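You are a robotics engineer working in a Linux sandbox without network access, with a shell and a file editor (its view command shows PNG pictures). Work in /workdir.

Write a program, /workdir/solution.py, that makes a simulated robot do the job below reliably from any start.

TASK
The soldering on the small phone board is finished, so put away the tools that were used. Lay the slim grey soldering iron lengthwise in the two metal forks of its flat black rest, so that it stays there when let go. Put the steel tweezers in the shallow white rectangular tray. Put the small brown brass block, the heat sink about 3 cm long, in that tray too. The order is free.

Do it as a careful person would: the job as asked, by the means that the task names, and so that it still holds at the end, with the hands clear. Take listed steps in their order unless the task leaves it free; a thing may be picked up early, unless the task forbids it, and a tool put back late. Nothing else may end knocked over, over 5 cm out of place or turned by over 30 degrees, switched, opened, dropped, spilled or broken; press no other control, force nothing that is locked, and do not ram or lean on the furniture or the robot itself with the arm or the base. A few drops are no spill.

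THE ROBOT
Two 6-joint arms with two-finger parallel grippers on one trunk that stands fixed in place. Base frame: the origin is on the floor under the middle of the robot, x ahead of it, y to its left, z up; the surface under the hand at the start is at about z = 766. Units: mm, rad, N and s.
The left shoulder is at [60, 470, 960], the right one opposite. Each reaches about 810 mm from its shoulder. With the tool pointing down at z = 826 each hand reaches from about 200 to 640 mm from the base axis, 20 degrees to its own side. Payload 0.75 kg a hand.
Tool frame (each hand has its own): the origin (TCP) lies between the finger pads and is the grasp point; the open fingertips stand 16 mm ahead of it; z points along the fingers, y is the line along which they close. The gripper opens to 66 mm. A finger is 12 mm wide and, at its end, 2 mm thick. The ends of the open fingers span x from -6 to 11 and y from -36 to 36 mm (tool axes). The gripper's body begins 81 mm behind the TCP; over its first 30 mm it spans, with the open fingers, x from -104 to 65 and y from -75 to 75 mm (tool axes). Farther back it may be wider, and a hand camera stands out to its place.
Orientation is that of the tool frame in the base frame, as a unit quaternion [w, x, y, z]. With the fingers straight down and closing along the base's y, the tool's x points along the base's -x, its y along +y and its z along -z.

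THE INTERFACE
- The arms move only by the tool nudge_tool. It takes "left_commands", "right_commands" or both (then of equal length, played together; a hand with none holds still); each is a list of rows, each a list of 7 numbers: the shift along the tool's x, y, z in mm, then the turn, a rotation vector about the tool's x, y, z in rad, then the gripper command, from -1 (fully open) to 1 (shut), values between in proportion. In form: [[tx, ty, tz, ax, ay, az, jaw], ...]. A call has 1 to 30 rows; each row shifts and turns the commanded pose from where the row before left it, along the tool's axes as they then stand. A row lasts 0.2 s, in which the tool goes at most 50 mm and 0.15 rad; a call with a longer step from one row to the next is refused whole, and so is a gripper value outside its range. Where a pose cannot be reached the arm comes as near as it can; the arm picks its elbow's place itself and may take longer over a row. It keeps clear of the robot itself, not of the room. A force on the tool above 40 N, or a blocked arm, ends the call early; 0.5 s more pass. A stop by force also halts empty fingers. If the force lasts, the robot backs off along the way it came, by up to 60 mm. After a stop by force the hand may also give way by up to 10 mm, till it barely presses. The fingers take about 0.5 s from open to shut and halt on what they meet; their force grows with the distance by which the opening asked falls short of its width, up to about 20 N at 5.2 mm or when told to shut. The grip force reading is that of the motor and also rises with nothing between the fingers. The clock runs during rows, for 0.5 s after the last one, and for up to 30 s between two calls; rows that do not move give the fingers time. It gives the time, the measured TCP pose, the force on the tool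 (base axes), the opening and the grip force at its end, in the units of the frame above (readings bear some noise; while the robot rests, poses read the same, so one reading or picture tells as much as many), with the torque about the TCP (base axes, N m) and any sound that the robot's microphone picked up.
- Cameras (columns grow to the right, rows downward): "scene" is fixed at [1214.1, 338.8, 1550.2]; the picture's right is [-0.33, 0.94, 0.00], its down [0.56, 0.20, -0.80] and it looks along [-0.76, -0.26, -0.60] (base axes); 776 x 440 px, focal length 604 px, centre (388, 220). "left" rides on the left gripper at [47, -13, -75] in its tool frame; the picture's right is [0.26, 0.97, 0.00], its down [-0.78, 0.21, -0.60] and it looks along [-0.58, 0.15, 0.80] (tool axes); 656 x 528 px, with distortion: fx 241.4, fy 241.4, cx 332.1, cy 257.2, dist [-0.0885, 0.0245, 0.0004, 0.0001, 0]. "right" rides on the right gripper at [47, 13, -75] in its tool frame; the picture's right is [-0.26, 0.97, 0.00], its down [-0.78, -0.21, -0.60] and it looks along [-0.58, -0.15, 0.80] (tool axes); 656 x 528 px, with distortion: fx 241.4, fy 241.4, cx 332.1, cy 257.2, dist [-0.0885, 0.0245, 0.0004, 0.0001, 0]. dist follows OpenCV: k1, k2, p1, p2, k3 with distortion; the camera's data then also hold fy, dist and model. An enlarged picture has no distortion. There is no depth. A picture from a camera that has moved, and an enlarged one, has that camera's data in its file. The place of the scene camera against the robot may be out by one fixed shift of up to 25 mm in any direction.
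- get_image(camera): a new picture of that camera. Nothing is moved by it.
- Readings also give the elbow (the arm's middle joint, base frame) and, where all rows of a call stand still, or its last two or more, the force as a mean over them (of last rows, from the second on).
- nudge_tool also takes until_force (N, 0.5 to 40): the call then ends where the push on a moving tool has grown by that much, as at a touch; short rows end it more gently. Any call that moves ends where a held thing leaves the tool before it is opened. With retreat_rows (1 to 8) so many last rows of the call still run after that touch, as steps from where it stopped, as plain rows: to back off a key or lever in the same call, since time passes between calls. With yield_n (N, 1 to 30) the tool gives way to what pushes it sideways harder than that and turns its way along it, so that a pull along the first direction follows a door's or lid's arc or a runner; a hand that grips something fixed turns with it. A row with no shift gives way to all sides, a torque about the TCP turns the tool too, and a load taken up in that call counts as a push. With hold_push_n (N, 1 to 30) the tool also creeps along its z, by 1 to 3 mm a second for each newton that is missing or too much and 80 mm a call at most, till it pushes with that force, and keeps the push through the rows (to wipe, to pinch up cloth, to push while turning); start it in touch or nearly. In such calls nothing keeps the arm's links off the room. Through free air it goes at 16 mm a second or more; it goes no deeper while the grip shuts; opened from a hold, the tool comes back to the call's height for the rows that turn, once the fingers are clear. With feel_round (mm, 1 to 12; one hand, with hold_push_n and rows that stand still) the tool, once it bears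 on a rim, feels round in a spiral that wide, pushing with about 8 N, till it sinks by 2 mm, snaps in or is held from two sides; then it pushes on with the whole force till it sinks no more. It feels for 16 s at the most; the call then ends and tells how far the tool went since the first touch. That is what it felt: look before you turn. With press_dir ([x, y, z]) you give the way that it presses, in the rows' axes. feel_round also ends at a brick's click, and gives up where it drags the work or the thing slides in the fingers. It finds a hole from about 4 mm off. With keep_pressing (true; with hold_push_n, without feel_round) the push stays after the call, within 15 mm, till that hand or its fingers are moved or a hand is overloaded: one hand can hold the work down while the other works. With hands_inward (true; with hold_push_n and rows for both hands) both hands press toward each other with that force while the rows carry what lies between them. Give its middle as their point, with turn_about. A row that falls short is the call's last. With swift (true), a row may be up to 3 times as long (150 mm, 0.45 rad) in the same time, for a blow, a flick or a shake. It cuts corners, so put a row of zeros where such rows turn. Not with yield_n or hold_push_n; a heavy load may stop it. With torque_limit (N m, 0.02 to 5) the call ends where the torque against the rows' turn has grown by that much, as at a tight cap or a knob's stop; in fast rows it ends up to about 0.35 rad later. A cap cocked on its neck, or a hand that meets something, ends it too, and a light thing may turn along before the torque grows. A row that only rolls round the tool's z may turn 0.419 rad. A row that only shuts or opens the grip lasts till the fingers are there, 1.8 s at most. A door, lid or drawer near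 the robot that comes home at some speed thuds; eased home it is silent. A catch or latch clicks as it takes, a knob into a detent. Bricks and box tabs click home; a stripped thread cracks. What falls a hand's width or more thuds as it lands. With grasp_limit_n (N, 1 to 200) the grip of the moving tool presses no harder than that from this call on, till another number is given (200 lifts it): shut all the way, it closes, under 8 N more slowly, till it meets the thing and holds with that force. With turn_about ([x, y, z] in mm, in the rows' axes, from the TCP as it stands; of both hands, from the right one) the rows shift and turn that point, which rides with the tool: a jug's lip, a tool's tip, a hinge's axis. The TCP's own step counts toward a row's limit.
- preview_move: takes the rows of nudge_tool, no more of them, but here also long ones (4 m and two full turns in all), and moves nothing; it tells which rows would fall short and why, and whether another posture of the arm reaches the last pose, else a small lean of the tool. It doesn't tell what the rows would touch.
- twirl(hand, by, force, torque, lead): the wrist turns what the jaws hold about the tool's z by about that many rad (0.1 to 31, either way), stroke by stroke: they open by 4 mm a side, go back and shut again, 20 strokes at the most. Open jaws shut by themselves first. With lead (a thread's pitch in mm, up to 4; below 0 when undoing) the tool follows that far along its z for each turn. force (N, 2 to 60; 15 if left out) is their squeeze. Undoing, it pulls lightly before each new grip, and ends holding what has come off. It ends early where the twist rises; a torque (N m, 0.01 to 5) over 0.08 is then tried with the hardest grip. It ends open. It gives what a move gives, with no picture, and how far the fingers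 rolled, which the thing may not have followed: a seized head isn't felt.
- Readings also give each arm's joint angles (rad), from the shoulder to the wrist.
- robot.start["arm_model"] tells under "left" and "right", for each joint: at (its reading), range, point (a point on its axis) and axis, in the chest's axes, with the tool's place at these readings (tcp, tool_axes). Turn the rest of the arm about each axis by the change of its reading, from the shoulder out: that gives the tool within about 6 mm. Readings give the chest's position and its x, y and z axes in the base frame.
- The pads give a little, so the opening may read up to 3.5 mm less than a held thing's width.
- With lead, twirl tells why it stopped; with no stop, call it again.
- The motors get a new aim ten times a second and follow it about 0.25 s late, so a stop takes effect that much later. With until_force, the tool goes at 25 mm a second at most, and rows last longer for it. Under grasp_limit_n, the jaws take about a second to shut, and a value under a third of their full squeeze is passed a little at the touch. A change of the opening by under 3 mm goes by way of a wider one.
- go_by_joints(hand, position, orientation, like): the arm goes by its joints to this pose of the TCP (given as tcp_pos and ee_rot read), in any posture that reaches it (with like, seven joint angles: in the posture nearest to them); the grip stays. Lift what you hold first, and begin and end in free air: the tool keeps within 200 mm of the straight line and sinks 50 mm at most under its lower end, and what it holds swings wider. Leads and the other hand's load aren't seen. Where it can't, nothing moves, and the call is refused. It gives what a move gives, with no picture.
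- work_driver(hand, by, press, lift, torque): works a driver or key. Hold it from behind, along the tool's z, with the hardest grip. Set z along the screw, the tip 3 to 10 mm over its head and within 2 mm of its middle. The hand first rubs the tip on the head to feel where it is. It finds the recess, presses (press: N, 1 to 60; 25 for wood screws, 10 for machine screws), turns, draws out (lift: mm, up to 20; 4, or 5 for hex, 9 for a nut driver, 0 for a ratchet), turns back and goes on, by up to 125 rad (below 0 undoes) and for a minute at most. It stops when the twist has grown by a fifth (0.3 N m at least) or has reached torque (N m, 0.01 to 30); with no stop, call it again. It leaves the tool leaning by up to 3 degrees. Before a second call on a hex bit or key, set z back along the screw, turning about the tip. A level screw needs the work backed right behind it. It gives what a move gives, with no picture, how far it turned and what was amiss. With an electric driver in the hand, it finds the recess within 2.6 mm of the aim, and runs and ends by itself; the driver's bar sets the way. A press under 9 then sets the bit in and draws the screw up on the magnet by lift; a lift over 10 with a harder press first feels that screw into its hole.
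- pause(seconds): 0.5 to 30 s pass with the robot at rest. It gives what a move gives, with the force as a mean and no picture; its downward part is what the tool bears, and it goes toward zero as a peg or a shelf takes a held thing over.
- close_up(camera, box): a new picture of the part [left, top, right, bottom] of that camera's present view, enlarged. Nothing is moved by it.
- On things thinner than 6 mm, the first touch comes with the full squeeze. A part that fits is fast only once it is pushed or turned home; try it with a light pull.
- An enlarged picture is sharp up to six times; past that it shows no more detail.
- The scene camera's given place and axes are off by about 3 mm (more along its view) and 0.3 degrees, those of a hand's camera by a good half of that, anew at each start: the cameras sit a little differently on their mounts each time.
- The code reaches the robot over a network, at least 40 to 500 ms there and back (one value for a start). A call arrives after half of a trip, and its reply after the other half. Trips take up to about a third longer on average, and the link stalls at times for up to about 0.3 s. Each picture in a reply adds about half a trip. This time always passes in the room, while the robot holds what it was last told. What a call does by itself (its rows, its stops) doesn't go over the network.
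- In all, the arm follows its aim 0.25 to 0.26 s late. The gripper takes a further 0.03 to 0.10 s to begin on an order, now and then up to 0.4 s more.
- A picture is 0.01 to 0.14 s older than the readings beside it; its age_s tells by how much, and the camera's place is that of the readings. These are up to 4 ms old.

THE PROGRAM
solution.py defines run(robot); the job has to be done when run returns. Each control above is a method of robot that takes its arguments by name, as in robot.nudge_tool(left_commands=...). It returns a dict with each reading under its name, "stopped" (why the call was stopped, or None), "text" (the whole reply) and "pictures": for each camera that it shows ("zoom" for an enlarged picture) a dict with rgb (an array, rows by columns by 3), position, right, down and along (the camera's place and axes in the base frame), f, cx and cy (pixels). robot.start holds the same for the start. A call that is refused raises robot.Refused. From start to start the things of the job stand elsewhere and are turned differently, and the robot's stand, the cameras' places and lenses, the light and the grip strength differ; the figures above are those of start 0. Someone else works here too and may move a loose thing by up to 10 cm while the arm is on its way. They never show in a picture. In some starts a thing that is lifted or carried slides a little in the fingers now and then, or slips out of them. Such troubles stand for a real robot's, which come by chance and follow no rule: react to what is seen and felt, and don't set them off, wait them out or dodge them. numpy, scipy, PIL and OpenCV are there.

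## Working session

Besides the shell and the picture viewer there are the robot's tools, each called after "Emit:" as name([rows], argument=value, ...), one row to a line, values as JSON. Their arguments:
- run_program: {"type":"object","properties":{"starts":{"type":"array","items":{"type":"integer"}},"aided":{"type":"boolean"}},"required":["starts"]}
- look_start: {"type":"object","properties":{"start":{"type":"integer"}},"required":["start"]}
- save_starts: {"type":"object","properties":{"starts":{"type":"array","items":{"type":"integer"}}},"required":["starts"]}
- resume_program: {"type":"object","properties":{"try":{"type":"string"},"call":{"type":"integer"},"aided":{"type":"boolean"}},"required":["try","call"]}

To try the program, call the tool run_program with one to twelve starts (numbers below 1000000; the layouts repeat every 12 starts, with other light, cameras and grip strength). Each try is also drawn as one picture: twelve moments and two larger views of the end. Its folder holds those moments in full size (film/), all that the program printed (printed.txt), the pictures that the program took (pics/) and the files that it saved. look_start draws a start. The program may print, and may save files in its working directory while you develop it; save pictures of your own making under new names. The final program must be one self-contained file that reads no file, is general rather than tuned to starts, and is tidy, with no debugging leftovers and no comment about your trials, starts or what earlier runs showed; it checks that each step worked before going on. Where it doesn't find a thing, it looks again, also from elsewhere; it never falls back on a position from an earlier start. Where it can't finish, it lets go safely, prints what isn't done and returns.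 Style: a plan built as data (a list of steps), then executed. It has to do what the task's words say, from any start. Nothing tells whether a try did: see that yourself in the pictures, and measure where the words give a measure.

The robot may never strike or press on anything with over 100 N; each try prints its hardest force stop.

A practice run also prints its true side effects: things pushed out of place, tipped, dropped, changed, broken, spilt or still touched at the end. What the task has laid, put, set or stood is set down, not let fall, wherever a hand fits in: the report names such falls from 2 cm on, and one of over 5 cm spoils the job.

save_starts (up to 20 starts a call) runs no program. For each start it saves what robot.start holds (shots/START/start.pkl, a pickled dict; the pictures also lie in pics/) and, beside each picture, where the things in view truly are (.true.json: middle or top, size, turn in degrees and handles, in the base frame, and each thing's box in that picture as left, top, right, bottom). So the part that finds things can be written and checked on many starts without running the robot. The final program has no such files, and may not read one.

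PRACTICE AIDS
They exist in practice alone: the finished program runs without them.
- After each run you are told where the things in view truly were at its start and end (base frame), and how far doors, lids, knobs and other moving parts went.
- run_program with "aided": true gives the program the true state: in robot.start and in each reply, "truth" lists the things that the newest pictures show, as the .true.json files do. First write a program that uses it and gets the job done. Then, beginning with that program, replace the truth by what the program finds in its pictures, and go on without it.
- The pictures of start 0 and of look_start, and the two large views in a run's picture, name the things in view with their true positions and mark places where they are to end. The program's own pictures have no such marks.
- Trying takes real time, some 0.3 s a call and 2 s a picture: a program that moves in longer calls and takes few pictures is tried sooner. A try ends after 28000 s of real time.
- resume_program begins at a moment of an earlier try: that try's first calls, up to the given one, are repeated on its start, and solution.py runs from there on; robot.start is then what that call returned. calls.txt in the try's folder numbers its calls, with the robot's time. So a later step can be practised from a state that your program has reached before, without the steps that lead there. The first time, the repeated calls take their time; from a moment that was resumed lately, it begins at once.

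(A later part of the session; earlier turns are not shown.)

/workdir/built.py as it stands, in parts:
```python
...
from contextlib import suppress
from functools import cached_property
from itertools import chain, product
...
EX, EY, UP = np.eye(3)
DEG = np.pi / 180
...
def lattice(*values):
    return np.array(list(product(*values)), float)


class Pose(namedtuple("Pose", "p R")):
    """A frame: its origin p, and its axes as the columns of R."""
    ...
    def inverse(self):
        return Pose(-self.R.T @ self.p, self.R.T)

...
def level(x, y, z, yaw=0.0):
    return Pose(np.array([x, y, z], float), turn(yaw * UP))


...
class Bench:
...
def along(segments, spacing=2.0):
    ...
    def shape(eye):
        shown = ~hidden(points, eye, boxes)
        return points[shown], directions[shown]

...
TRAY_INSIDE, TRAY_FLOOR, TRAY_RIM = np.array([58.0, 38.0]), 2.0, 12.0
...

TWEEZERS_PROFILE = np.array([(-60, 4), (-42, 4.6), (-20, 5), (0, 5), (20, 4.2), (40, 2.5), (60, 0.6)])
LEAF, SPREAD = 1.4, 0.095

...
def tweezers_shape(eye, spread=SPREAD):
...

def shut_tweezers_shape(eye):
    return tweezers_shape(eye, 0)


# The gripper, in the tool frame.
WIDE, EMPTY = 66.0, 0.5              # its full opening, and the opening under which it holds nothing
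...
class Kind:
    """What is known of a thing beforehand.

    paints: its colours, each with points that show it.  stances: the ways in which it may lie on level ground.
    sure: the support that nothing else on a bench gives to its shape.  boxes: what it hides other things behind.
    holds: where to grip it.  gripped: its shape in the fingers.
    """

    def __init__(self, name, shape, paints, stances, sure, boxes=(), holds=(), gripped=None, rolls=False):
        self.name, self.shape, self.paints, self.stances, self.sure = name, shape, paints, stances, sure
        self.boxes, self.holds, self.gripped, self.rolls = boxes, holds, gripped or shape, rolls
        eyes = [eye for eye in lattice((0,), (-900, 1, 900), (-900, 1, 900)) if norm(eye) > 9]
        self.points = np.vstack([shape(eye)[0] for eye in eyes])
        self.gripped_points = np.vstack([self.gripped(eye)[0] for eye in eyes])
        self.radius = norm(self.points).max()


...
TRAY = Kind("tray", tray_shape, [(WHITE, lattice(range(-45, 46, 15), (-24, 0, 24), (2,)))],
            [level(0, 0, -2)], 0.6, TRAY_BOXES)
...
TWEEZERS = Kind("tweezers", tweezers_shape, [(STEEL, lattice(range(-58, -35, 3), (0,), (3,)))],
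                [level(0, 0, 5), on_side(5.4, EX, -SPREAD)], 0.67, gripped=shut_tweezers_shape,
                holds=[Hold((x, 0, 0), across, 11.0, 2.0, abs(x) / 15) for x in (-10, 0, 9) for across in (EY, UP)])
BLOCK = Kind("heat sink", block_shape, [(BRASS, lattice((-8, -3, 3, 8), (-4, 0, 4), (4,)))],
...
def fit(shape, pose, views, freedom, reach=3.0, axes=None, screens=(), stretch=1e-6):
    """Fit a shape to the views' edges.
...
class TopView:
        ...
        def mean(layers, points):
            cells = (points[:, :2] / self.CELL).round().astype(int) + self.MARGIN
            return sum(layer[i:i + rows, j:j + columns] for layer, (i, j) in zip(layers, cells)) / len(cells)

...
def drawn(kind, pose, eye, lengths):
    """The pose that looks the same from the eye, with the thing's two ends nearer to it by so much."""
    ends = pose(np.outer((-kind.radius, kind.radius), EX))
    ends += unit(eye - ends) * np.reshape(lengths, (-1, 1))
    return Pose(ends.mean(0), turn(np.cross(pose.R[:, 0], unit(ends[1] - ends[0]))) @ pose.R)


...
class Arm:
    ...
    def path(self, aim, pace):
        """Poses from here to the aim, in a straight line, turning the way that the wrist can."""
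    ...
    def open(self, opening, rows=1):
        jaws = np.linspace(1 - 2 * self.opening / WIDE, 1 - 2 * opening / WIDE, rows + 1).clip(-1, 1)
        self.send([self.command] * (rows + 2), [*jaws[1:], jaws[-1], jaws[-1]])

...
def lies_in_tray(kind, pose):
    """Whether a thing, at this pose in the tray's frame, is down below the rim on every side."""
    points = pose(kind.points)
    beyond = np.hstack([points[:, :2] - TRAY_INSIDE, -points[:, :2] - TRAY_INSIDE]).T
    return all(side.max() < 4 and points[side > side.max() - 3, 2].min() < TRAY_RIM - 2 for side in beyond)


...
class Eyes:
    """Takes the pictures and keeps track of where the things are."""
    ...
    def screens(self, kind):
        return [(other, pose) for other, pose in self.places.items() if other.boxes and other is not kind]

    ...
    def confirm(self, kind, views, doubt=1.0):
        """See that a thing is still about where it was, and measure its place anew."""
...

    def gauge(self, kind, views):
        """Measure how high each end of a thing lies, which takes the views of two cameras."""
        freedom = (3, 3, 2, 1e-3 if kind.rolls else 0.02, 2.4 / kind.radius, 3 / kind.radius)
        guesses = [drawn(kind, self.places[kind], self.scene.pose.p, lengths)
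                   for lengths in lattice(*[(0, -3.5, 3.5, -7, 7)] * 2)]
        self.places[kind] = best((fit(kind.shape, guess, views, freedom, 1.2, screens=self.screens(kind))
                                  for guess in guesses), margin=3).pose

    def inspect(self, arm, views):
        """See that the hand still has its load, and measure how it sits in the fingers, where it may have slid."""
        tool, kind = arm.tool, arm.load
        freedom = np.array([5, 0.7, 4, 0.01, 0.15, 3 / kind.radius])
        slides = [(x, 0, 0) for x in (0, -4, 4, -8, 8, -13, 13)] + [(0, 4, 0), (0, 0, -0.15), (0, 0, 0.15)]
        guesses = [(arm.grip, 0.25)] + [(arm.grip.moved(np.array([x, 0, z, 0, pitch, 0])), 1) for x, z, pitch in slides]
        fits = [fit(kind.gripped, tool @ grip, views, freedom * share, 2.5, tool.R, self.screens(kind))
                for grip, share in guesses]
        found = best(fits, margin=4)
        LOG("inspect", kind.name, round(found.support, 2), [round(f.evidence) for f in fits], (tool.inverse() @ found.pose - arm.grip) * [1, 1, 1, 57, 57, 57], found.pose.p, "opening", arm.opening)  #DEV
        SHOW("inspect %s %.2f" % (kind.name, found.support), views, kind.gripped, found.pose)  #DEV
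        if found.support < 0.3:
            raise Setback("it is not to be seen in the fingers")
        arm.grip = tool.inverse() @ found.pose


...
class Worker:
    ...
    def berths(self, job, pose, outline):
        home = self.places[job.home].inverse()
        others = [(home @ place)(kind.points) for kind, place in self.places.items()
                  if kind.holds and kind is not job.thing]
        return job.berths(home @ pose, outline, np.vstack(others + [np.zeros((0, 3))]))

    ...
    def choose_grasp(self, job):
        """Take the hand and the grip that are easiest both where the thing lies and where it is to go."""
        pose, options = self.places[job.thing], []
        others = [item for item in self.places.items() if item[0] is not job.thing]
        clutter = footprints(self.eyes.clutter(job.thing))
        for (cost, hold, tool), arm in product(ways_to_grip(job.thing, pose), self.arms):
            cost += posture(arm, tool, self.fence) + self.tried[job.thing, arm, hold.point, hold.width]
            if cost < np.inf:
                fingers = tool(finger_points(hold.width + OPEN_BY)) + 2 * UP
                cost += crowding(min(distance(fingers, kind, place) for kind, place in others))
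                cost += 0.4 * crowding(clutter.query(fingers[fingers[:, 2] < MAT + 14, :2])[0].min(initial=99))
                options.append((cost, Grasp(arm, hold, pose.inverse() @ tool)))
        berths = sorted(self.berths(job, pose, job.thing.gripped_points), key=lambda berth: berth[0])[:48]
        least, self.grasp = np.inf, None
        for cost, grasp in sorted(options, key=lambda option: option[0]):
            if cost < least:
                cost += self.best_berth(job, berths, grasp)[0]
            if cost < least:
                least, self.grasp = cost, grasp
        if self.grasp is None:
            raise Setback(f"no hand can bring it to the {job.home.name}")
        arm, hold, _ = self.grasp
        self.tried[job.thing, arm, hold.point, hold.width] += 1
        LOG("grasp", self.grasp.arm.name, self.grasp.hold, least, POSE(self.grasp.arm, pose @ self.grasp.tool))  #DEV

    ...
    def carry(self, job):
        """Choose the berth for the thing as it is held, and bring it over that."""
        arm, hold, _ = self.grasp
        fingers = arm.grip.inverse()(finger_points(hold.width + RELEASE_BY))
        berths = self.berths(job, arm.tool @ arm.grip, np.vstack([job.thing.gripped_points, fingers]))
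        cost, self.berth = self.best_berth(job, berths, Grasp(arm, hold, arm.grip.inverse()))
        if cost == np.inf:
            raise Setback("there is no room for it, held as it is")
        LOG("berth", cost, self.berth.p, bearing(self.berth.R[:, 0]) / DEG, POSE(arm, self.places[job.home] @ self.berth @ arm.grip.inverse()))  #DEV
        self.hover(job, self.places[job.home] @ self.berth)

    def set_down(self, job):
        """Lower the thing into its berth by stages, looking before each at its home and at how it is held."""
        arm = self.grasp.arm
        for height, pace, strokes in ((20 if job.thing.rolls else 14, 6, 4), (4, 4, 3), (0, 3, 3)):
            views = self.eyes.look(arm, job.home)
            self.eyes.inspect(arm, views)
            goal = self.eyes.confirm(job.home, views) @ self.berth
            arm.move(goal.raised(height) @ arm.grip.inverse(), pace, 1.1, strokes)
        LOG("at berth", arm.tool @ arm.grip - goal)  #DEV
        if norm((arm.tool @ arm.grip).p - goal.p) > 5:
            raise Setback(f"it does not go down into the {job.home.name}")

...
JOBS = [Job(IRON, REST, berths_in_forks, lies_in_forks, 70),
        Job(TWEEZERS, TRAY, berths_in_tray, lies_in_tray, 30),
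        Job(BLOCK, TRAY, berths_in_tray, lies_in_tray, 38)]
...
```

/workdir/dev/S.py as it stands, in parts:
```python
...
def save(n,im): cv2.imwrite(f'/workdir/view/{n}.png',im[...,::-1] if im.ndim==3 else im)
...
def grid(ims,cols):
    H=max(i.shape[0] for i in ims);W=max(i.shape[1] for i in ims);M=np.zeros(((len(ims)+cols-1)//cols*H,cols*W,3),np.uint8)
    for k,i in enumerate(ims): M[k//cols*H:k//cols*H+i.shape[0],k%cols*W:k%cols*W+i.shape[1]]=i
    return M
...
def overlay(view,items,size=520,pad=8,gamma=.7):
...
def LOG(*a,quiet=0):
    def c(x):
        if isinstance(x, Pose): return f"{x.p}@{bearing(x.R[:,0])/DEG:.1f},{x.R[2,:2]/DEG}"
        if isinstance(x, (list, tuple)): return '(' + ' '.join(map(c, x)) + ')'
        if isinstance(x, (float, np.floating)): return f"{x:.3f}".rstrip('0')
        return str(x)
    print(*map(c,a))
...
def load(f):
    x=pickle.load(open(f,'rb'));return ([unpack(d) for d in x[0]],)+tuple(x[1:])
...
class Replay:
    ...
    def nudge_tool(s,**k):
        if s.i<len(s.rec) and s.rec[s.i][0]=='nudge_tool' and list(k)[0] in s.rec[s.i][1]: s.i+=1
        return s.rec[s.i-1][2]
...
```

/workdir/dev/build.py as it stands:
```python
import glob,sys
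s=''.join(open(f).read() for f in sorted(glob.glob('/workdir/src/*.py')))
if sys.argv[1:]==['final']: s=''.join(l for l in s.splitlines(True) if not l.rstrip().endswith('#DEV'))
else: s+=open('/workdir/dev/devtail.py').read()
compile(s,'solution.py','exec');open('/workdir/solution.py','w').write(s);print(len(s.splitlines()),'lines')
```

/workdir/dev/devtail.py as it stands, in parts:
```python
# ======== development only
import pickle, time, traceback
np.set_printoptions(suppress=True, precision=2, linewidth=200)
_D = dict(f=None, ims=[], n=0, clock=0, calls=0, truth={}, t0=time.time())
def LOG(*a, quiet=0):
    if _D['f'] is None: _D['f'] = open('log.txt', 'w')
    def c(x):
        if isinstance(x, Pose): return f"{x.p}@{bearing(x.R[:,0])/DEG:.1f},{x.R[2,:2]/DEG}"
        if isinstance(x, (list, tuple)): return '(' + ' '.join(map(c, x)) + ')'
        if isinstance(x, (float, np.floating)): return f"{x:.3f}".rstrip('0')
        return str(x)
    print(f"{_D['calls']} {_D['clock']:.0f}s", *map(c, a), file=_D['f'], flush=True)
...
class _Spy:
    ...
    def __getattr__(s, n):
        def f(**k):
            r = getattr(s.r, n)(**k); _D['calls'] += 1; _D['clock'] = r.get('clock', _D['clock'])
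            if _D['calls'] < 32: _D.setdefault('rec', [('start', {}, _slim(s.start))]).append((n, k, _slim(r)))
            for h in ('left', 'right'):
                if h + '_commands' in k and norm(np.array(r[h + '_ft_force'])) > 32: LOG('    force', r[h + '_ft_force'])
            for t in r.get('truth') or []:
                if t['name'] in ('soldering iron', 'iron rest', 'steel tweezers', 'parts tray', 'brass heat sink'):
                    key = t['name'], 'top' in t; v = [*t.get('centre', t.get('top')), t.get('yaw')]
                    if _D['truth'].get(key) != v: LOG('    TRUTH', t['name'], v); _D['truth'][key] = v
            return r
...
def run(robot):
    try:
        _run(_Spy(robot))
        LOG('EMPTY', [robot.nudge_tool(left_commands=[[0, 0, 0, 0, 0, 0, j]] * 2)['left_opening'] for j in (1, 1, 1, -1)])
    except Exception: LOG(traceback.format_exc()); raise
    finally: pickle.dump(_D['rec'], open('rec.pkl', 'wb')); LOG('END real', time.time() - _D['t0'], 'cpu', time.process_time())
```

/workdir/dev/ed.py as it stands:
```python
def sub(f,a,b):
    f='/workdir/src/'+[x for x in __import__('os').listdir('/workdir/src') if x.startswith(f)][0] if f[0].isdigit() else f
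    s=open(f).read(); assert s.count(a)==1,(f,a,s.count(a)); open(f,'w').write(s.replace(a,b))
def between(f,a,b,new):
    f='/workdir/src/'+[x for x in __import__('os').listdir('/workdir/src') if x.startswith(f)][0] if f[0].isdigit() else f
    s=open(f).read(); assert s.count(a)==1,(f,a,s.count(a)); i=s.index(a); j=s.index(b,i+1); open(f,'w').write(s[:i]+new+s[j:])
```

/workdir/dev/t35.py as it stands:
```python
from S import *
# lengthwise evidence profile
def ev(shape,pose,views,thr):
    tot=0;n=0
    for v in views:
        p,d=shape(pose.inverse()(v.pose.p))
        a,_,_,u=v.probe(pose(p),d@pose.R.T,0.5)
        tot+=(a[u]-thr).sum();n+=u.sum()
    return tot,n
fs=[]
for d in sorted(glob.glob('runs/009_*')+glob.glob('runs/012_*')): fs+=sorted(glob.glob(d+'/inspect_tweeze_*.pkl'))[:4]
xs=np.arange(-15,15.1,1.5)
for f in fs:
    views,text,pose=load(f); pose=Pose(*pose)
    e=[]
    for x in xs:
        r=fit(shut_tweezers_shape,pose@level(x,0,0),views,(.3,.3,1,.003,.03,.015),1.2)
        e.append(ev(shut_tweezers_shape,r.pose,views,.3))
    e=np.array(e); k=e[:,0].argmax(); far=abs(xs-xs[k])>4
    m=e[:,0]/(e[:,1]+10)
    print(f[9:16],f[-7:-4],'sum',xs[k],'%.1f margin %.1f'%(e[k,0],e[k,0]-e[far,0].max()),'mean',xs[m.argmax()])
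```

View /workdir/view/a.png

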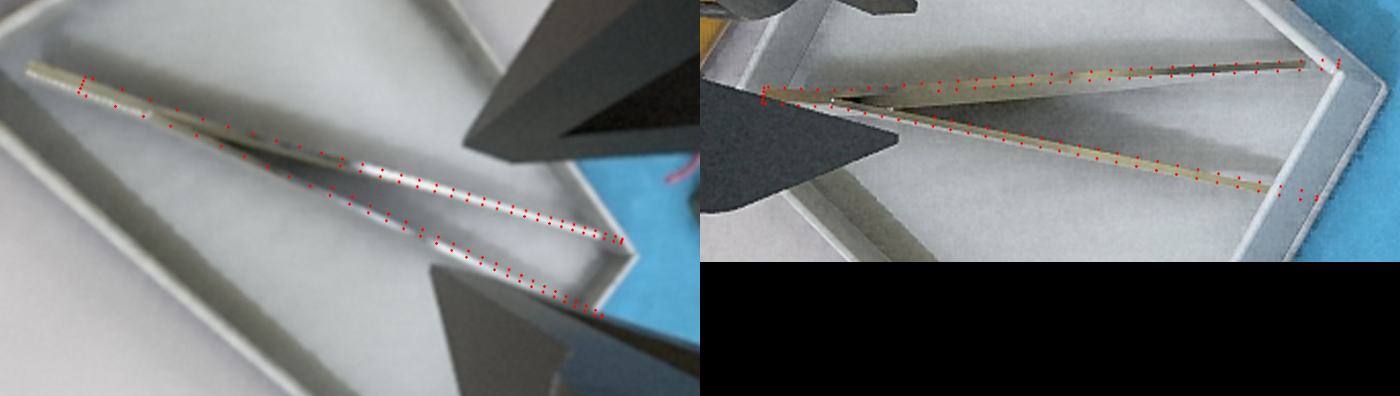

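```bash
cd /workdir/dev && cat > e52.py <<'E'
from ed import *
between('60','    def gauge(self, kind, views):','    def inspect(','''    def gauge(self, kind, views, expected):
        """Measure how high each end of a thing lies, from two cameras. Poses that pass the test expected win ties."""
        freedom = (3, 3, 2, 1e-3 if kind.rolls else 0.02, 2.4 / kind.radius, 3 / kind.radius)

        def likeliest(guesses):
            fits = [fit(kind.shape, guess, views, freedom, 1.2, screens=self.screens(kind)) for guess in guesses]
            return max(fits, key=lambda found: found.evidence + 6 * expected(found.pose)).pose

        pose = likeliest(self.places[kind] @ level(x, 0, 0) for x in (0, -3, 3, -6, 6))
        self.places[kind] = likeliest(drawn(kind, pose, self.scene.pose.p, lengths)
                                      for lengths in lattice(*[(0, -3.5, 3.5, -7, 7)] * 2))

''')
sub('60','''        self.eyes.confirm(job.home, views)
        self.eyes.confirm(job.thing, views, doubt=2.0)
        if len(views) > 1:
            self.eyes.gauge(job.thing, views)
''','''        home = self.eyes.confirm(job.home, views)
        self.eyes.confirm(job.thing, views, doubt=2.0)
        if len(views) > 1:
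            self.eyes.gauge(job.thing, views, lambda pose: job.lies_well(job.thing, home.inverse() @ pose))
''')
sub('10','import cached_property','import cached_property, partial')
sub('30','''def shut_tweezers_shape(eye):
    return tweezers_shape(eye, 0)


''','')
sub('30','''    holds: where to grip it.  gripped: its shape in the fingers.
''','''    holds: where to grip it.  gripped: its shape in the fingers.  landing: the shape to make room for.
''')
sub('30','holds=(), gripped=None, rolls=False):','holds=(), gripped=None, landing=None, rolls=False):')
sub('30','self.gripped_points = np.vstack([self.gripped(eye)[0] for eye in eyes])','self.landing = np.vstack([(landing or shape)(eye)[0] for eye in eyes])')
sub('30','''0.67, gripped=shut_tweezers_shape,
''','''0.67,
                gripped=partial(tweezers_shape, spread=0), landing=partial(tweezers_shape, spread=SPREAD / 2),
''')
sub('60','self.berths(job, pose, job.thing.gripped_points)','self.berths(job, pose, job.thing.landing)')
sub('60','[job.thing.gripped_points, fingers]','[job.thing.landing, fingers]')
E
python3 e52.py; cd ..; echo 'shut_tweezers_shape=TWEEZERS.gripped' >> dev/S.py; cat > dev/t38.py <<'E'
import S
from S import *
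import re
eyes=Eyes.__new__(Eyes)
for d in sorted(sum([glob.glob(f'runs/{a}*') for a in sys.argv[2:]],[])):
  log=open(d+'/log.txt').read()
  for job,a,b in [(JOBS[0],'solder','iron_r'),(JOBS[1],'tweeze','tray_0'),(JOBS[2],'heat_s','tray_0')]:
    if a[0] not in sys.argv[1]: continue
    m=re.search(r'STEP check %s\n(?:.*\n)*?(\d+) \d+s confirm %s'%(job.thing.name,job.thing.name),log)
    if not m: continue
    n=int(m[1])
    views,text,pose=load(d+'/confirm_%s_%03d.pkl'%(a,n)); pose=Pose(*pose)
    home=Pose(*load(d+'/confirm_%s_%03d.pkl'%(b,n))[2])
    eyes.scene=views[1]; eyes.places={job.thing:pose,job.home:home}
    ok=lambda p: job.lies_well(job.thing,home.inverse()@p)
    eyes.gauge(job.thing,views,ok); q=home.inverse()@eyes.places[job.thing]
    LOG(d[5:],a,ok(eyes.places[job.thing]),q,'ends',q(np.outer((-1,1),EX)*job.thing.radius)[:,2])
E
(OMP_NUM_THREADS=1 python3 dev/t38.py t 009 012 013 > /tmp/t.txt & OMP_NUM_THREADS=1 python3 dev/t38.py sh 013 > /tmp/i.txt; wait); cat /tmp/t.txt /tmp/i.txt
```

```text
009_start3 tweeze True [ 0.47 -4.2   7.56]@151.7,[-0.69  1.52] ends [8.29 6.82]
009_start31 tweeze True [-0.49 -3.13  4.61]@31.0,[-0.85  0.74] ends [5.51 3.71]
009_start32 tweeze True [1.03 3.33 9.03]@-25.6,[-0.85  0.21] ends [9.93 8.12]
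009_start33 tweeze True [ 2.43 -4.36  6.93]@154.0,[-0.27  2.44] ends [7.21 6.64]
009_start34 tweeze True [0.46 3.05 8.66]@-28.6,[-1.97  0.74] ends [10.75  6.56]
009_start36 tweeze True [ 2.68 -3.47  6.83]@150.0,[-0.1   1.64] ends [6.94 6.72]
012_start42 tweeze True [-2.93  4.39  8.51]@-31.7,[-0.69  0.38] ends [9.25 7.78]
012_start43 tweeze False [5.82 0.19 9.94]@-30.4,[2.61 2.99] ends [ 7.15 12.72]
012_start49 tweeze True [2.7  4.18 4.44]@-151.4,[-0.58 -0.03] ends [5.06 3.83]
012_start52 tweeze True [-1.73  4.94  5.85]@-29.1,[-0.67  0.67] ends [6.57 5.14]
012_start59 tweeze True [-2.41  4.66  7.45]@-30.0,[0.12 2.31] ends [7.32 7.59]
012_start68 tweeze True [-2.87  4.74  6.7 ]@-30.1,[-0.66  2.19] ends [7.4 6. ]
012_start73 tweeze True [-2.07 -4.91  7.56]@27.8,[ 0.1  -2.65] ends [7.45 7.66]
013_start38 tweeze True [-0.27 -1.07  7.39]@150.4,[0.18 2.26] ends [7.19 7.59]
013_start43 tweeze False [ 5.65  1.64 10.66]@27.7,[0.57 0.5 ] ends [10.05 11.26]
013_start76 tweeze True [ 3.68 -0.38  7.81]@29.8,[-0.16 -0.38] ends [7.98 7.64]
013_start77 tweeze True [ 0.61 -0.55  6.81]@151.6,[-0.48  0.69] ends [7.32 6.29]
013_start78 tweeze True [-1.48 -1.41  7.03]@-23.9,[-0.38  1.46] ends [7.43 6.63]
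013_start79 tweeze True [-0.34 -1.2   7.17]@-27.1,[-0.58  1.89] ends [7.79 6.56]
013_start80 tweeze True [0.26 1.35 7.53]@-153.4,[ 0.32 -0.11] ends [7.19 7.87]
013_start81 tweeze True [0.71 5.01 7.24]@23.3,[-0.06 -1.12] ends [7.3  7.18]
013_start38 solder True [-30.17   1.9   24.15]@5.1,[0.48 8.13] ends [23.35 24.94]
013_start38 heat_s True [-30.22 -21.26   7.02]@-4.3,[-0.83 -0.07] ends [7.24 6.8 ]
013_start43 solder True [-30.8    2.8   23.48]@4.9,[0.66 9.89] ends [22.4  24.55]
013_start43 heat_s True [-32.71  14.28   6.63]@140.6,[-0.56 -1.55] ends [6.78 6.49]
013_start76 solder True [-30.93   1.12  22.8 ]@6.2,[0.55 7.45] ends [21.9  23.71]
013_start76 heat_s True [-31.48  13.71   7.08]@-66.5,[2.92 0.39] ends [6.31 7.86]
013_start77 solder True [-31.41   1.82  22.98]@5.5,[0.4  7.71] ends [22.33 23.63]
013_start77 heat_s True [-38.19 -19.48   6.38]@-90.7,[0.02 0.42] ends [6.38 6.39]
013_start78 solder True [-30.82   0.51  23.73]@6.8,[ 0.7  15.86] ends [22.58 24.89]
013_start78 heat_s True [29.7  22.01  7.33]@0.6,[0.41 0.37] ends [7.22 7.44]
013_start79 solder True [-30.1    3.63  22.48]@5.2,[ 0.44 12.82] ends [21.76 23.2 ]
013_start79 heat_s True [37.12 13.28  6.7 ]@55.7,[ 2.51 -0.25] ends [6.03 7.36]
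013_start80 solder True [-29.85   0.15  23.27]@8.0,[ 0.59 14.57] ends [22.31 24.24]
013_start80 heat_s True [-34.41  16.52   4.81]@-88.4,[ 1.19 -0.22] ends [4.5  5.13]
013_start81 solder True [-30.28   2.34  23.74]@4.3,[0.64 4.01] ends [22.69 24.8 ]
013_start81 heat_s True [ 28.51 -16.65   6.8 ]@7.0,[ 0.37 -0.93] ends [6.7 6.9]
```

```bash
cd /workdir && cat > dev/t39.py <<'E'
from S import *
d='runs/013_start43';n=112
views,text,pose=load(d+'/confirm_tweeze_%03d.pkl'%n); pose=Pose(*pose)
tray=Pose(*load(d+'/confirm_tray_0_%03d.pkl'%n)[2])
R=[]
for x,y,a in lattice((-3,0,3),(-2,0,2),(27,29,31)):
    f=fit(tweezers_shape,tray@level(0,0,7,a*DEG)@level(x,y,0),views,(3,3,.5,.02,.01,.05),1.2,screens=[(TRAY,tray)]); R.append(f)
R.sort(key=lambda f:-f.evidence)
for f in R[:10:2]: LOG(f.support,f.evidence,tray.inverse()@f.pose)
ims=[]
for v in views[:2]:
    im=overlay(v,[(lambda e:[a[::2] for a in tweezers_shape(e)],R[0].pose,1)],700,30)
    if im.shape[0]>im.shape[1]: im=np.rot90(im)
    ims.append(im[:420])
save('a',grid(ims,2))
E
python3 dev/t39.py
```

```text
0.669 116.546 [3.01 0.75 7.19]@27.9,[0.02 0.06]
0.669 115.913 [2.98 0.73 7.18]@28.0,[0.02 0.04]
0.638 109.787 [-0.31 -0.81  6.79]@27.9,[-0.09 -0.37]
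0.641 109.611 [-0.13 -0.77  6.83]@28.0,[-0.16 -0.43]
0.637 108.89 [ 0.16 -0.61  6.88]@27.9,[-0.1  -0.37]
```

View /workdir/view/a.png

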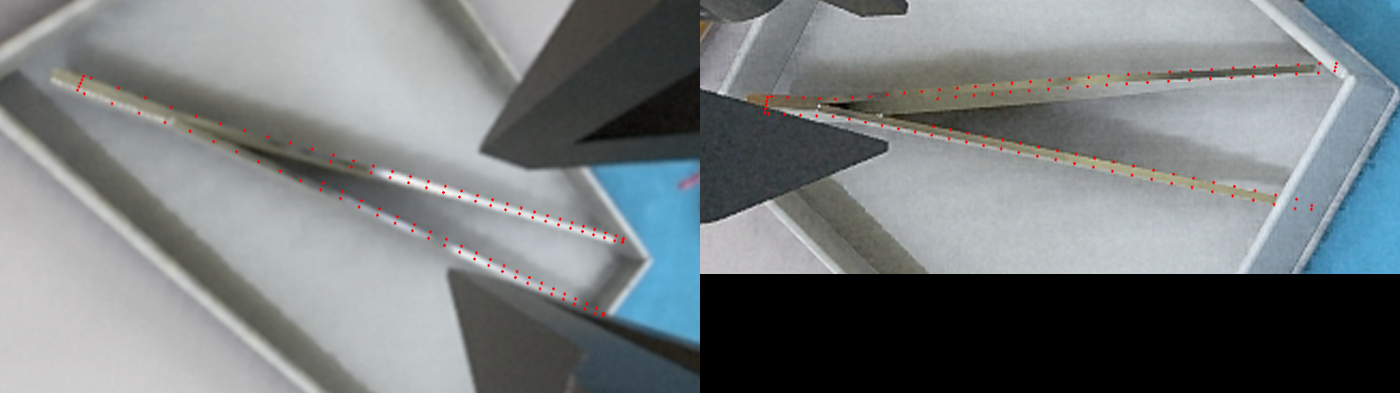

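```bash
cd /workdir && cat > dev/t40.py <<'E'
import S
from S import *
import re
D=[]
for d in sorted(glob.glob('runs/01[23]*')):
    if d.endswith('012_start38'): continue
    fs=sorted(glob.glob(d+'/confirm_tweeze_*.pkl'))
    for f in (fs[0],fs[3]):
        views,text,pose=load(f); t=f.replace('tweeze','tray_0')
        sc=[(TRAY,Pose(*load(t)[2]))] if os.path.exists(t) else []
        pose=Pose(*pose)
        if d.endswith('013_start43') and sc: pose=sc[0][1]@level(-.3,-.8,6.8,27.9*DEG)
        if d.endswith('012_start43') and sc: continue
        D.append((views,pose,sc))
def mk(q):
    leaf,spread,hx,inner,h0,h1,h2,h3,h4,h5,h6=q
    x=np.array([-60,hx,-20,0,20,40,60.]);z=np.array([h0,h1,h2,h3,h4,h5,h6])
    def shape(eye):
        near,far=[np.c_[x,s*(leaf+spread*np.maximum(x-hx,0)),z] for s in (1,-1)]
        lines=[near,far]
        if abs(eye[1])>.3*abs(eye[2]): lines.append(near*(1,1,-1))
        if abs(eye[1])<3*abs(eye[2]): lines+=[near[2:]-inner*EY,far[2:]+inner*EY]
        sides=along([p for l in lines for p in zip(l,l[1:])])
        ends=along([(near[0],far[0]),(near[-1],near[-1]-inner*EY),(far[-1],far[-1]+inner*EY)],.3)
        return [np.vstack(p)*np.copysign(1,[1,eye[1],eye[2]]) for p in zip(sides,ends)]
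    return shape
def score(q):
    sh=mk(q); return np.mean([fit(sh,p,v,(2,2,1,.02,.02,.03),.8,screens=sc).support for v,p,sc in D])
q=np.array([1.4,.095,-42,1.4,4,4.6,5,5,4.2,2.5,.6]); st=np.array([.1,.002,2,.15,.4,.3,.3,.3,.3,.3,.3])
b=score(q);print(len(D),b)
for it in range(3):
    for i in range(len(q)):
        for s in (1,-1):
            imp=False
            while True:
                r=q.copy();r[i]+=s*st[i];c=score(r)
                if c>b+1e-4: q,b,imp=r,c,True
                else: break
            if imp: break
    print(round(b,4),q.round(3).tolist(),flush=True); st=st*.7
E
time OMP_NUM_THREADS=1 python3 dev/t40.py
```

```text
29 0.7280599832480491
0.7616 [1.1, 0.095, -42.0, 1.4, 4.8, 4.9, 5.0, 5.0, 3.9, 1.9, 0.3]
0.7643 [1.17, 0.095, -42.0, 1.4, 4.8, 4.69, 5.0, 4.79, 3.9, 1.9, 0.51]
0.7643 [1.17, 0.095, -42.0, 1.4, 4.8, 4.69, 5.0, 4.79, 3.9, 1.9, 0.51]
real	2m7.837s
user	2m6.456s
sys	0m0.326s
```

```bash
cd /workdir/dev && cat > e53.py <<'E'
from ed import *
sub('30','[(-60, 4), (-42, 4.6), (-20, 5), (0, 5), (20, 4.2), (40, 2.5), (60, 0.6)]','[(-60, 4.7), (-42, 4.8), (-20, 5), (0, 4.8), (20, 3.8), (40, 2), (60, 0.5)]')
sub('30','LEAF, SPREAD = 1.4, 0.095','LEAF, SPREAD = 1.2, 0.094')
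E
python3 e53.py; cd ..; sed -i "s#glob.glob('runs/009_\*')+glob.glob('runs/012_\*')#glob.glob('runs/01[23]_*')#; s#\[:4\]#[:2]#" dev/t35.py; (OMP_NUM_THREADS=1 python3 dev/t38.py t 009 012 013 > /tmp/t.txt & OMP_NUM_THREADS=1 python3 dev/t35.py > /tmp/i.txt; wait); cat /tmp/t.txt | sed 's/tweeze//'; awk '$4!=0 || $7<4' /tmp/i.txt
```

```text
009_start3  True [ 0.89 -4.49  7.77]@151.8,[-0.17  0.8 ] ends [7.95 7.59]
009_start31  True [-0.36 -2.8   6.06]@31.3,[0.51 0.41] ends [5.52 6.6 ]
009_start32  True [-1.92  4.8   9.26]@-25.7,[-0.35  1.25] ends [9.63 8.88]
009_start33  True [ 2.35 -4.36  7.07]@154.1,[0.14 1.47] ends [6.92 7.22]
009_start34  True [-1.86  4.42  9.14]@-28.5,[-1.33  1.44] ends [10.55  7.72]
009_start36  True [ 2.78 -3.62  6.93]@150.2,[0.28 1.24] ends [6.64 7.23]
012_start42  True [-3.17  4.3   8.06]@-32.0,[-1.08  0.93] ends [9.22 6.91]
012_start43  False [ 5.94  0.11 10.05]@-30.3,[3.04 2.05] ends [ 6.81 13.29]
012_start49  True [2.77 4.33 5.34]@-151.7,[1.19 0.17] ends [4.08 6.61]
012_start52  True [-1.67  5.17  6.01]@-28.8,[-0.14  1.16] ends [6.16 5.87]
012_start59  True [-2.48  4.86  7.67]@-29.7,[0.81 1.79] ends [6.8  8.53]
012_start68  True [-2.57  4.96  7.05]@-29.5,[0.26 1.57] ends [6.77 7.33]
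012_start73  True [-2.04 -4.78  7.55]@27.4,[ 0.79 -2.03] ends [6.71 8.39]
013_start38  True [-0.15 -1.06  7.38]@150.4,[0.42 1.36] ends [6.94 7.82]
013_start43  True [2.55 0.23 9.7 ]@27.7,[0.98 0.11] ends [ 8.65 10.75]
013_start76  True [ 1.93 -1.22  7.03]@29.4,[ 3.19 -0.45] ends [ 3.64 10.43]
013_start77  True [ 0.66 -0.72  6.92]@151.7,[-0.23  1.06] ends [7.16 6.68]
013_start78  True [-1.72 -1.27  7.15]@-23.9,[-0.04  1.1 ] ends [7.19 7.11]
013_start79  True [-0.39 -1.04  7.41]@-26.9,[0.18 1.42] ends [7.22 7.61]
013_start80  True [0.31 1.33 7.87]@-153.3,[-0.5   0.06] ends [8.4  7.34]
013_start81  True [-1.72  3.93  7.54]@23.6,[ 0.03 -1.48] ends [7.51 7.57]
start42 089 sum -9.0 56.1 margin 0.4 mean 0.0
start42 093 sum 0.0 52.8 margin 2.5 mean 0.0
start43 094 sum 7.5 73.3 margin 7.0 mean 7.5
start43 098 sum 6.0 67.8 margin 6.3 mean 6.0
start73 089 sum -1.5 53.6 margin 3.3 mean -1.5
start73 093 sum 1.5 85.8 margin 10.8 mean 1.5
start43 092 sum 7.5 71.5 margin 4.6 mean 9.0
start43 096 sum 1.5 51.4 margin 5.2 mean 1.5
start79 083 sum -1.5 70.1 margin 1.2 mean 0.0
start80 088 sum 0.0 27.7 margin 2.2 mean 0.0
start81 099 sum -9.0 42.4 margin 1.2 mean -12.0
```

```bash
cd /workdir/dev && python3 - <<'E'
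from ed import *
sub('55','< TRAY_RIM - 2 for side','< TRAY_RIM - 1.5 for side')
f='/workdir/dev/devtail.py'
sub(f,"        LOG('EMPTY', [robot.nudge_tool(left_commands=[[0, 0, 0, 0, 0, 0, j]] * 2)['left_opening'] for j in (1, 1, 1, -1)])\n","")
sub(f,"    if _D['f'] is None:","    if a[0] == 'STEP': _D['step'] = a[1:]\n    if _D['f'] is None:")
sub(f,"            r = getattr(s.r, n)(**k);","""            st = _D.get('step', ('', ''))
            if FAULT and n == 'nudge_tool' and st[0] == 'carry' and st[1] in FAULT and st not in _D and len(list(k.values())[0]) > 14:
                _D[st] = 1; (h, rows), = k.items()
                rng = np.random.default_rng(int(abs(s.start['left_tcp_pos'][0]) * 10) + len(st[1]))
                cut = int(rng.uniform(0.15, 1) * len(rows)); o = s.r.nudge_tool(**{h: rows[:cut]})[h[:-8] + 'opening']
                s.r.nudge_tool(**{h: [[0] * 6 + [1 - (o + (13 if o < 6 else 5)) / 33]] * 4 + [[0] * 6 + [1]] * 2})
                LOG('FAULT', st, cut, len(rows)); r = dict(f(**{h: [[0] * 6 + [1]]})); r['stopped'] = 'injected'
                return r
            r = getattr(s.r, n)(**k);""")
sub(f,"import pickle, time, traceback\n","import pickle, time, traceback\nFAULT = ('soldering iron', 'tweezers', 'heat sink')\n")
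E
cd ..; python3 dev/build.py
```

```text
1548 lines
```

Emit:
run_program(starts=[82,83,84,85], aided=true)

```text
start 82: the program ran to its end; ended at 607 s after 326 calls; force stops 0; side effects: none; picture: runs/014_start82/film.png
truly, at the start (base frame, mm): soldering iron middle [366.0, -87.0, 776.0], turned -23.0 degrees; iron rest top [447.0, -102.0, 804.0], turned 153.0 degrees; steel tweezers middle [411.0, 98.0, 775.0], turned 173.0 degrees; parts tray top [460.0, 170.0, 770.0], turned -92.0 degrees; brass heat sink middle [538.0, 67.0, 774.0], turned -105.0 degrees; hot air wand middle [382.0, 331.0, 902.0], turned -96.0 degrees; red test plug middle [381.0, 282.0, 811.0], turned -99.0 degrees; meter max button middle [458.0, 262.0, 802.0], slid to -0.0 (shut 0.0, open 2.0); tweezer leaf middle [402.0, 100.0, 775.0], turned to -0.0 degrees (shut 0.0, open 10.0); black test plug middle [371.0, 292.0, 805.0], turned -99.0 degrees; parts tray middle [460.0, 170.0, 774.0], turned -90.0 degrees; meter range dial middle [424.0, 293.0, 802.0], turned to -0.0 degrees (shut -120.0, open 120.0); multimeter middle [457.0, 286.0, 781.0], turned -99.0 degrees; meter hold button middle [466.0, 313.0, 798.0], slid to -0.0 (shut 0.0, open 2.0); phone main board middle [422.0, 32.0, 771.0], turned -83.0 degrees; sim holder middle [400.0, 24.0, 772.0], turned -83.0 degrees
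truly, at the end (base frame, mm): soldering iron middle [431.0, -94.0, 808.0], turned -113.0 degrees; iron rest top [446.0, -101.0, 804.0], turned 153.0 degrees; steel tweezers middle [461.0, 173.0, 775.0], turned -154.0 degrees; parts tray top [460.0, 170.0, 770.0], turned -92.0 degrees; brass heat sink middle [478.0, 202.0, 774.0], turned -69.0 degrees; hot air wand middle [382.0, 331.0, 902.0], turned -96.0 degrees; red test plug middle [381.0, 282.0, 811.0], turned -99.0 degrees; black test plug middle [371.0, 292.0, 805.0], turned -99.0 degrees; meter range dial middle [424.0, 293.0, 802.0], turned to -0.0 degrees (shut -120.0, open 120.0); glue cap middle [334.0, -309.0, 767.0], turned -93.0 degrees; meter max button middle [458.0, 262.0, 802.0], slid to -0.0 (shut 0.0, open 2.0); glue tube middle [392.0, -312.0, 775.0], turned -93.0 degrees; black usb-c plug middle [411.0, -288.0, 763.0], turned -86.0 degrees; round opening pick middle [445.0, -200.0, 770.0], turned -90.0 degrees; meter hold button middle [466.0, 313.0, 798.0], slid to -0.0 (shut 0.0, open 2.0); gold usb-c plug middle [388.0, -347.0, 763.0], turned -96.0 degrees
truly, parts that move: meter max button slides from 0 (shut) to 2 (open) mm: -0 at the start, -0 to -0 on the way, -0 at the end; tweezer leaf turns from 0 (shut) to 10 (open) degrees: -0 at the start, -0 to 10.5 on the way, -0 at the end; meter range dial turns from -120 (shut) to 120 (open) degrees: -0 at the start, -0 to -0 on the way, -0 at the end; meter hold button slides from 0 (shut) to 2 (open) mm: -0 at the start, -0 to -0 on the way, -0 at the end; uv torch button slides from 0 (shut) to 2 (open) mm: -0 at the start, -0 to -0 on the way, -0 at the end; iron temperature knob turns from -120 (shut) to 120 (open) degrees: 0 at the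 start, 0 to 0 on the way, 0 at the end; air flow knob turns from -120 (shut) to 120 (open) degrees: -120 at the start, -120 to -120 on the way, -120 at the end
Setback with the soldering iron, at carry: it slipped out of the fingers
Setback with the tweezers, at carry: it slipped out of the fingers
Setback with the tweezers, at approach: the fingers do not go down round it
Setback with the heat sink, at carry: it slipped out of the fingers
Done: the soldering iron into the iron rest
Done: the tweezers into the tray
Done: the heat sink into the tray

start 83: the program ran to its end; ended at 571 s after 228 calls; force stops 0; side effects: none; picture: runs/014_start83/film.png
truly, at the start (base frame, mm): soldering iron middle [412.0, 15.0, 776.0], turned -27.0 degrees; iron rest top [496.0, -3.0, 803.0], turned 150.0 degrees; steel tweezers middle [461.0, 199.0, 775.0], turned 173.0 degrees; parts tray top [510.0, 270.0, 770.0], turned -92.0 degrees; brass heat sink middle [600.0, 178.0, 774.0], turned 147.0 degrees; hot air wand middle [432.0, 431.0, 902.0], turned -96.0 degrees; red test plug middle [430.0, 382.0, 811.0], turned -99.0 degrees; black test plug middle [421.0, 392.0, 805.0], turned -99.0 degrees; iron temperature knob middle [401.0, 513.0, 849.0], turned to 0.0 degrees (shut -120.0, open 120.0); meter range dial middle [474.0, 393.0, 802.0], turned to -0.0 degrees (shut -120.0, open 120.0); meter max button middle [508.0, 362.0, 802.0], slid to -0.0 (shut 0.0, open 2.0); meter hold button middle [516.0, 413.0, 798.0], slid to -0.0 (shut 0.0, open 2.0); multimeter middle [507.0, 386.0, 781.0], turned -99.0 degrees; glue cap middle [384.0, -209.0, 767.0], turned -93.0 degrees; round opening pick middle [495.0, -100.0, 770.0], turned -90.0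 degrees; air flow knob middle [398.0, 562.0, 849.0], turned to -120.0 degrees (shut -120.0, open 120.0)
truly, at the end (base frame, mm): soldering iron middle [479.0, 7.0, 806.0], turned -117.0 degrees; iron rest top [495.0, -2.0, 803.0], turned 150.0 degrees; steel tweezers middle [509.0, 268.0, 772.0], turned 109.0 degrees; parts tray top [510.0, 270.0, 770.0], turned -92.0 degrees; brass heat sink middle [526.0, 298.0, 774.0], turned -163.0 degrees; hot air wand middle [432.0, 431.0, 902.0], turned -96.0 degrees; glue cap middle [384.0, -209.0, 767.0], turned -93.0 degrees; red test plug middle [430.0, 382.0, 811.0], turned -99.0 degrees; glue tube middle [442.0, -212.0, 775.0], turned -93.0 degrees; black test plug middle [421.0, 392.0, 805.0], turned -99.0 degrees; gold usb-c plug middle [438.0, -247.0, 763.0], turned -96.0 degrees; cable tag middle [445.0, -195.0, 762.0], turned -90.0 degrees; charging port board middle [442.0, -268.0, 760.0], turned -90.0 degrees; black usb-c plug middle [461.0, -188.0, 763.0], turned -85.0 degrees; sim holder middle [450.0, 124.0, 772.0], turned -83.0 degrees; meter range dial middle [474.0, 393.0, 802.0], turned to -0.0 degrees (shut -120.0, open 120.0)
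truly, parts that move: iron temperature knob turns from -120 (shut) to 120 (open) degrees: 0 at the start, 0 to 0 on the way, 0 at the end; meter range dial turns from -120 (shut) to 120 (open) degrees: -0 at the start, -0 to -0 on the way, -0 at the end; meter max button slides from 0 (shut) to 2 (open) mm: -0 at the start, -0 to -0 on the way, -0 at the end; meter hold button slides from 0 (shut) to 2 (open) mm: -0 at the start, -0 to -0 on the way, -0 at the end; air flow knob turns from -120 (shut) to 120 (open) degrees: -120 at the start, -120 to -120 on the way, -120 at the end; tweezer leaf turns from 0 (shut) to 10 (open) degrees: -0 at the start, -0 to 10.5 on the way, -0 at the end; uv torch button slides from 0 (shut) to 2 (open) mm: -0 at the start, -0 to -0 on the way, -0 at the end
Setback with the soldering iron, at carry: it slipped out of the fingers
Setback with the tweezers, at carry: it slipped out of the fingers
Setback with the heat sink, at carry: it slipped out of the fingers
Done: the soldering iron into the iron rest
Done: the tweezers into the tray
Done: the heat sink into the tray

start 84: the program ran to its end; ended at 684 s after 347 calls; force stops 0; side effects: none; picture: runs/014_start84/film.png
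truly, at the start (base frame, mm): soldering iron middle [362.0, -36.0, 776.0], turned -27.0 degrees; iron rest top [446.0, -51.0, 803.0], turned 150.0 degrees; steel tweezers middle [411.0, 148.0, 775.0], turned 172.0 degrees; parts tray top [460.0, 220.0, 770.0], turned -92.0 degrees; brass heat sink middle [596.0, 88.0, 774.0], turned -32.0 degrees; hot air wand middle [382.0, 381.0, 902.0], turned -96.0 degrees; meter max button middle [458.0, 312.0, 802.0], slid to -0.0 (shut 0.0, open 2.0); red test plug middle [381.0, 332.0, 811.0], turned -99.0 degrees; meter range dial middle [424.0, 343.0, 802.0], turned to -0.0 degrees (shut -120.0, open 120.0); black test plug middle [371.0, 342.0, 805.0], turned -99.0 degrees; meter hold button middle [466.0, 363.0, 798.0], slid to -0.0 (shut 0.0, open 2.0); parts tray middle [460.0, 220.0, 774.0], turned -90.0 degrees; multimeter middle [457.0, 336.0, 781.0], turned -99.0 degrees; tweezer leaf middle [402.0, 150.0, 775.0], turned to -0.0 degrees (shut 0.0, open 10.0); speaker driver middle [589.0, 217.0, 778.0], turned -90.0 degrees; wire offcut middle [548.0, 173.0, 771.0], turned -90.0 degrees
truly, at the end (base frame, mm): soldering iron middle [428.0, -42.0, 806.0], turned -127.0 degrees; iron rest top [446.0, -51.0, 803.0], turned 150.0 degrees; steel tweezers middle [463.0, 224.0, 775.0], turned -151.0 degrees; parts tray top [460.0, 220.0, 770.0], turned -92.0 degrees; brass heat sink middle [445.0, 191.0, 780.0], turned -80.0 degrees; hot air wand middle [382.0, 381.0, 902.0], turned -96.0 degrees; red test plug middle [381.0, 332.0, 811.0], turned -99.0 degrees; glue cap middle [334.0, -259.0, 767.0], turned -93.0 degrees; black test plug middle [371.0, 342.0, 805.0], turned -99.0 degrees; glue tube middle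 [392.0, -262.0, 775.0], turned -93.0 degrees; cable tag middle [395.0, -245.0, 762.0], turned -90.0 degrees; gold usb-c plug middle [388.0, -297.0, 763.0], turned -96.0 degrees; meter range dial middle [424.0, 343.0, 802.0], turned to -0.0 degrees (shut -120.0, open 120.0); black usb-c plug middle [411.0, -238.0, 763.0], turned -86.0 degrees; charging port board middle [392.0, -318.0, 760.0], turned -90.0 degrees; meter max button middle [458.0, 312.0, 802.0], slid to -0.0 (shut 0.0, open 2.0)
truly, parts that move: meter max button slides from 0 (shut) to 2 (open) mm: -0 at the start, -0 to -0 on the way, -0 at the end; meter range dial turns from -120 (shut) to 120 (open) degrees: -0 at the start, -0 to -0 on the way, -0 at the end; meter hold button slides from 0 (shut) to 2 (open) mm: -0 at the start, -0 to -0 on the way, -0 at the end; tweezer leaf turns from 0 (shut) to 10 (open) degrees: -0 at the start, -0 to 10.5 on the way, -0 at the end; iron temperature knob turns from -120 (shut) to 120 (open) degrees: 0 at the start, 0 to 0 on the way, 0 at the end; uv torch button slides from 0 (shut) to 2 (open) mm: -0 at the start, -0 to -0 on the way, -0 at the end
Setback with the soldering iron, at carry: it slipped out of the fingers
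Setback with the tweezers, at carry: it slipped out of the fingers
Setback with the heat sink, at approach: the fingers do not go down round it
Setback with the heat sink, at carry: it slipped out of the fingers
Done: the soldering iron into the iron rest
Done: the tweezers into the tray
Done: the heat sink into the tray

start 85: the program ran to its end; ended at 1255 s after 607 calls; force stops 0; side effects: none; picture: runs/014_start85/film.png
truly, at the start (base frame, mm): soldering iron middle [363.0, -36.0, 776.0], turned -26.0 degrees; iron rest top [446.0, -53.0, 803.0], turned 150.0 degrees; steel tweezers middle [411.0, 149.0, 775.0], turned 173.0 degrees; parts tray top [460.0, 220.0, 770.0], turned -92.0 degrees; brass heat sink middle [597.0, 118.0, 774.0], turned -75.0 degrees; hot air wand middle [382.0, 381.0, 902.0], turned -96.0 degrees; red test plug middle [380.0, 332.0, 811.0], turned -99.0 degrees; black test plug middle [371.0, 342.0, 805.0], turned -99.0 degrees; meter max button middle [458.0, 312.0, 802.0], slid to -0.0 (shut 0.0, open 2.0); meter range dial middle [424.0, 343.0, 802.0], turned to -0.0 degrees (shut -120.0, open 120.0); meter hold button middle [466.0, 363.0, 798.0], slid to -0.0 (shut 0.0, open 2.0); multimeter middle [457.0, 336.0, 781.0], turned -99.0 degrees; parts tray middle [460.0, 220.0, 774.0], turned -90.0 degrees; iron temperature knob middle [351.0, 463.0, 849.0], turned to 0.0 degrees (shut -120.0, open 120.0); iron rest middle [458.0, -59.0, 800.0], turned -119.0 degrees; tweezer leaf middle [402.0, 151.0, 775.0], turned to -0.0 degrees (shut 0.0, open 10.0)
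truly, at the end (base frame, mm): soldering iron middle [427.0, -42.0, 806.0], turned -116.0 degrees; iron rest top [446.0, -51.0, 803.0], turned 150.0 degrees; steel tweezers middle [460.0, 225.0, 775.0], turned -149.0 degrees; parts tray top [459.0, 220.0, 770.0], turned -91.0 degrees; brass heat sink middle [439.0, 193.0, 776.0], turned -94.0 degrees; hot air wand middle [382.0, 381.0, 902.0], turned -96.0 degrees; red test plug middle [380.0, 332.0, 811.0], turned -99.0 degrees; black test plug middle [371.0, 342.0, 805.0], turned -99.0 degrees; glue cap middle [334.0, -259.0, 767.0], turned -93.0 degrees; glue tube middle [392.0, -262.0, 775.0], turned -93.0 degrees; meter range dial middle [424.0, 343.0, 802.0], turned to -0.0 degrees (shut -120.0, open 120.0); meter max button middle [458.0, 312.0, 802.0], slid to -0.0 (shut 0.0, open 2.0); gold usb-c plug middle [388.0, -297.0, 763.0], turned -96.0 degrees; black usb-c plug middle [411.0, -238.0, 763.0], turned -86.0 degrees; charging port board middle [392.0, -318.0, 760.0], turned -90.0 degrees; tweezer leaf middle [452.0, 221.0, 775.0], turned to -0.0 degrees (shut 0.0, open 10.0)
truly, parts that move: meter max button slides from 0 (shut) to 2 (open) mm: -0 at the start, -0 to -0 on the way, -0 at the end; meter range dial turns from -120 (shut) to 120 (open) degrees: -0 at the start, -0 to -0 on the way, -0 at the end; meter hold button slides from 0 (shut) to 2 (open) mm: -0 at the start, -0 to -0 on the way, -0 at the end; iron temperature knob turns from -120 (shut) to 120 (open) degrees: 0 at the start, 0 to 0 on the way, 0 at the end; tweezer leaf turns from 0 (shut) to 10 (open) degrees: -0 at the start, -0 to 10.5 on the way, -0 at the end; uv torch button slides from 0 (shut) to 2 (open) mm: -0 at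 the start, -0 to -0 on the way, -0 at the end
Setback with the soldering iron, at carry: it slipped out of the fingers
Setback with the tweezers, at carry: it slipped out of the fingers
Setback with the tweezers, at approach: the fingers do not go down round it
Setback with the tweezers, at approach: the fingers do not go down round it
Setback with the tweezers, at set_down: it does not go down into the tray
Setback with the heat sink, at approach: the fingers do not go down round it
Setback with the heat sink, at carry: it slipped out of the fingers
Done: the soldering iron into the iron rest
Done: the tweezers into the tray
Done: the heat sink into the tray
```

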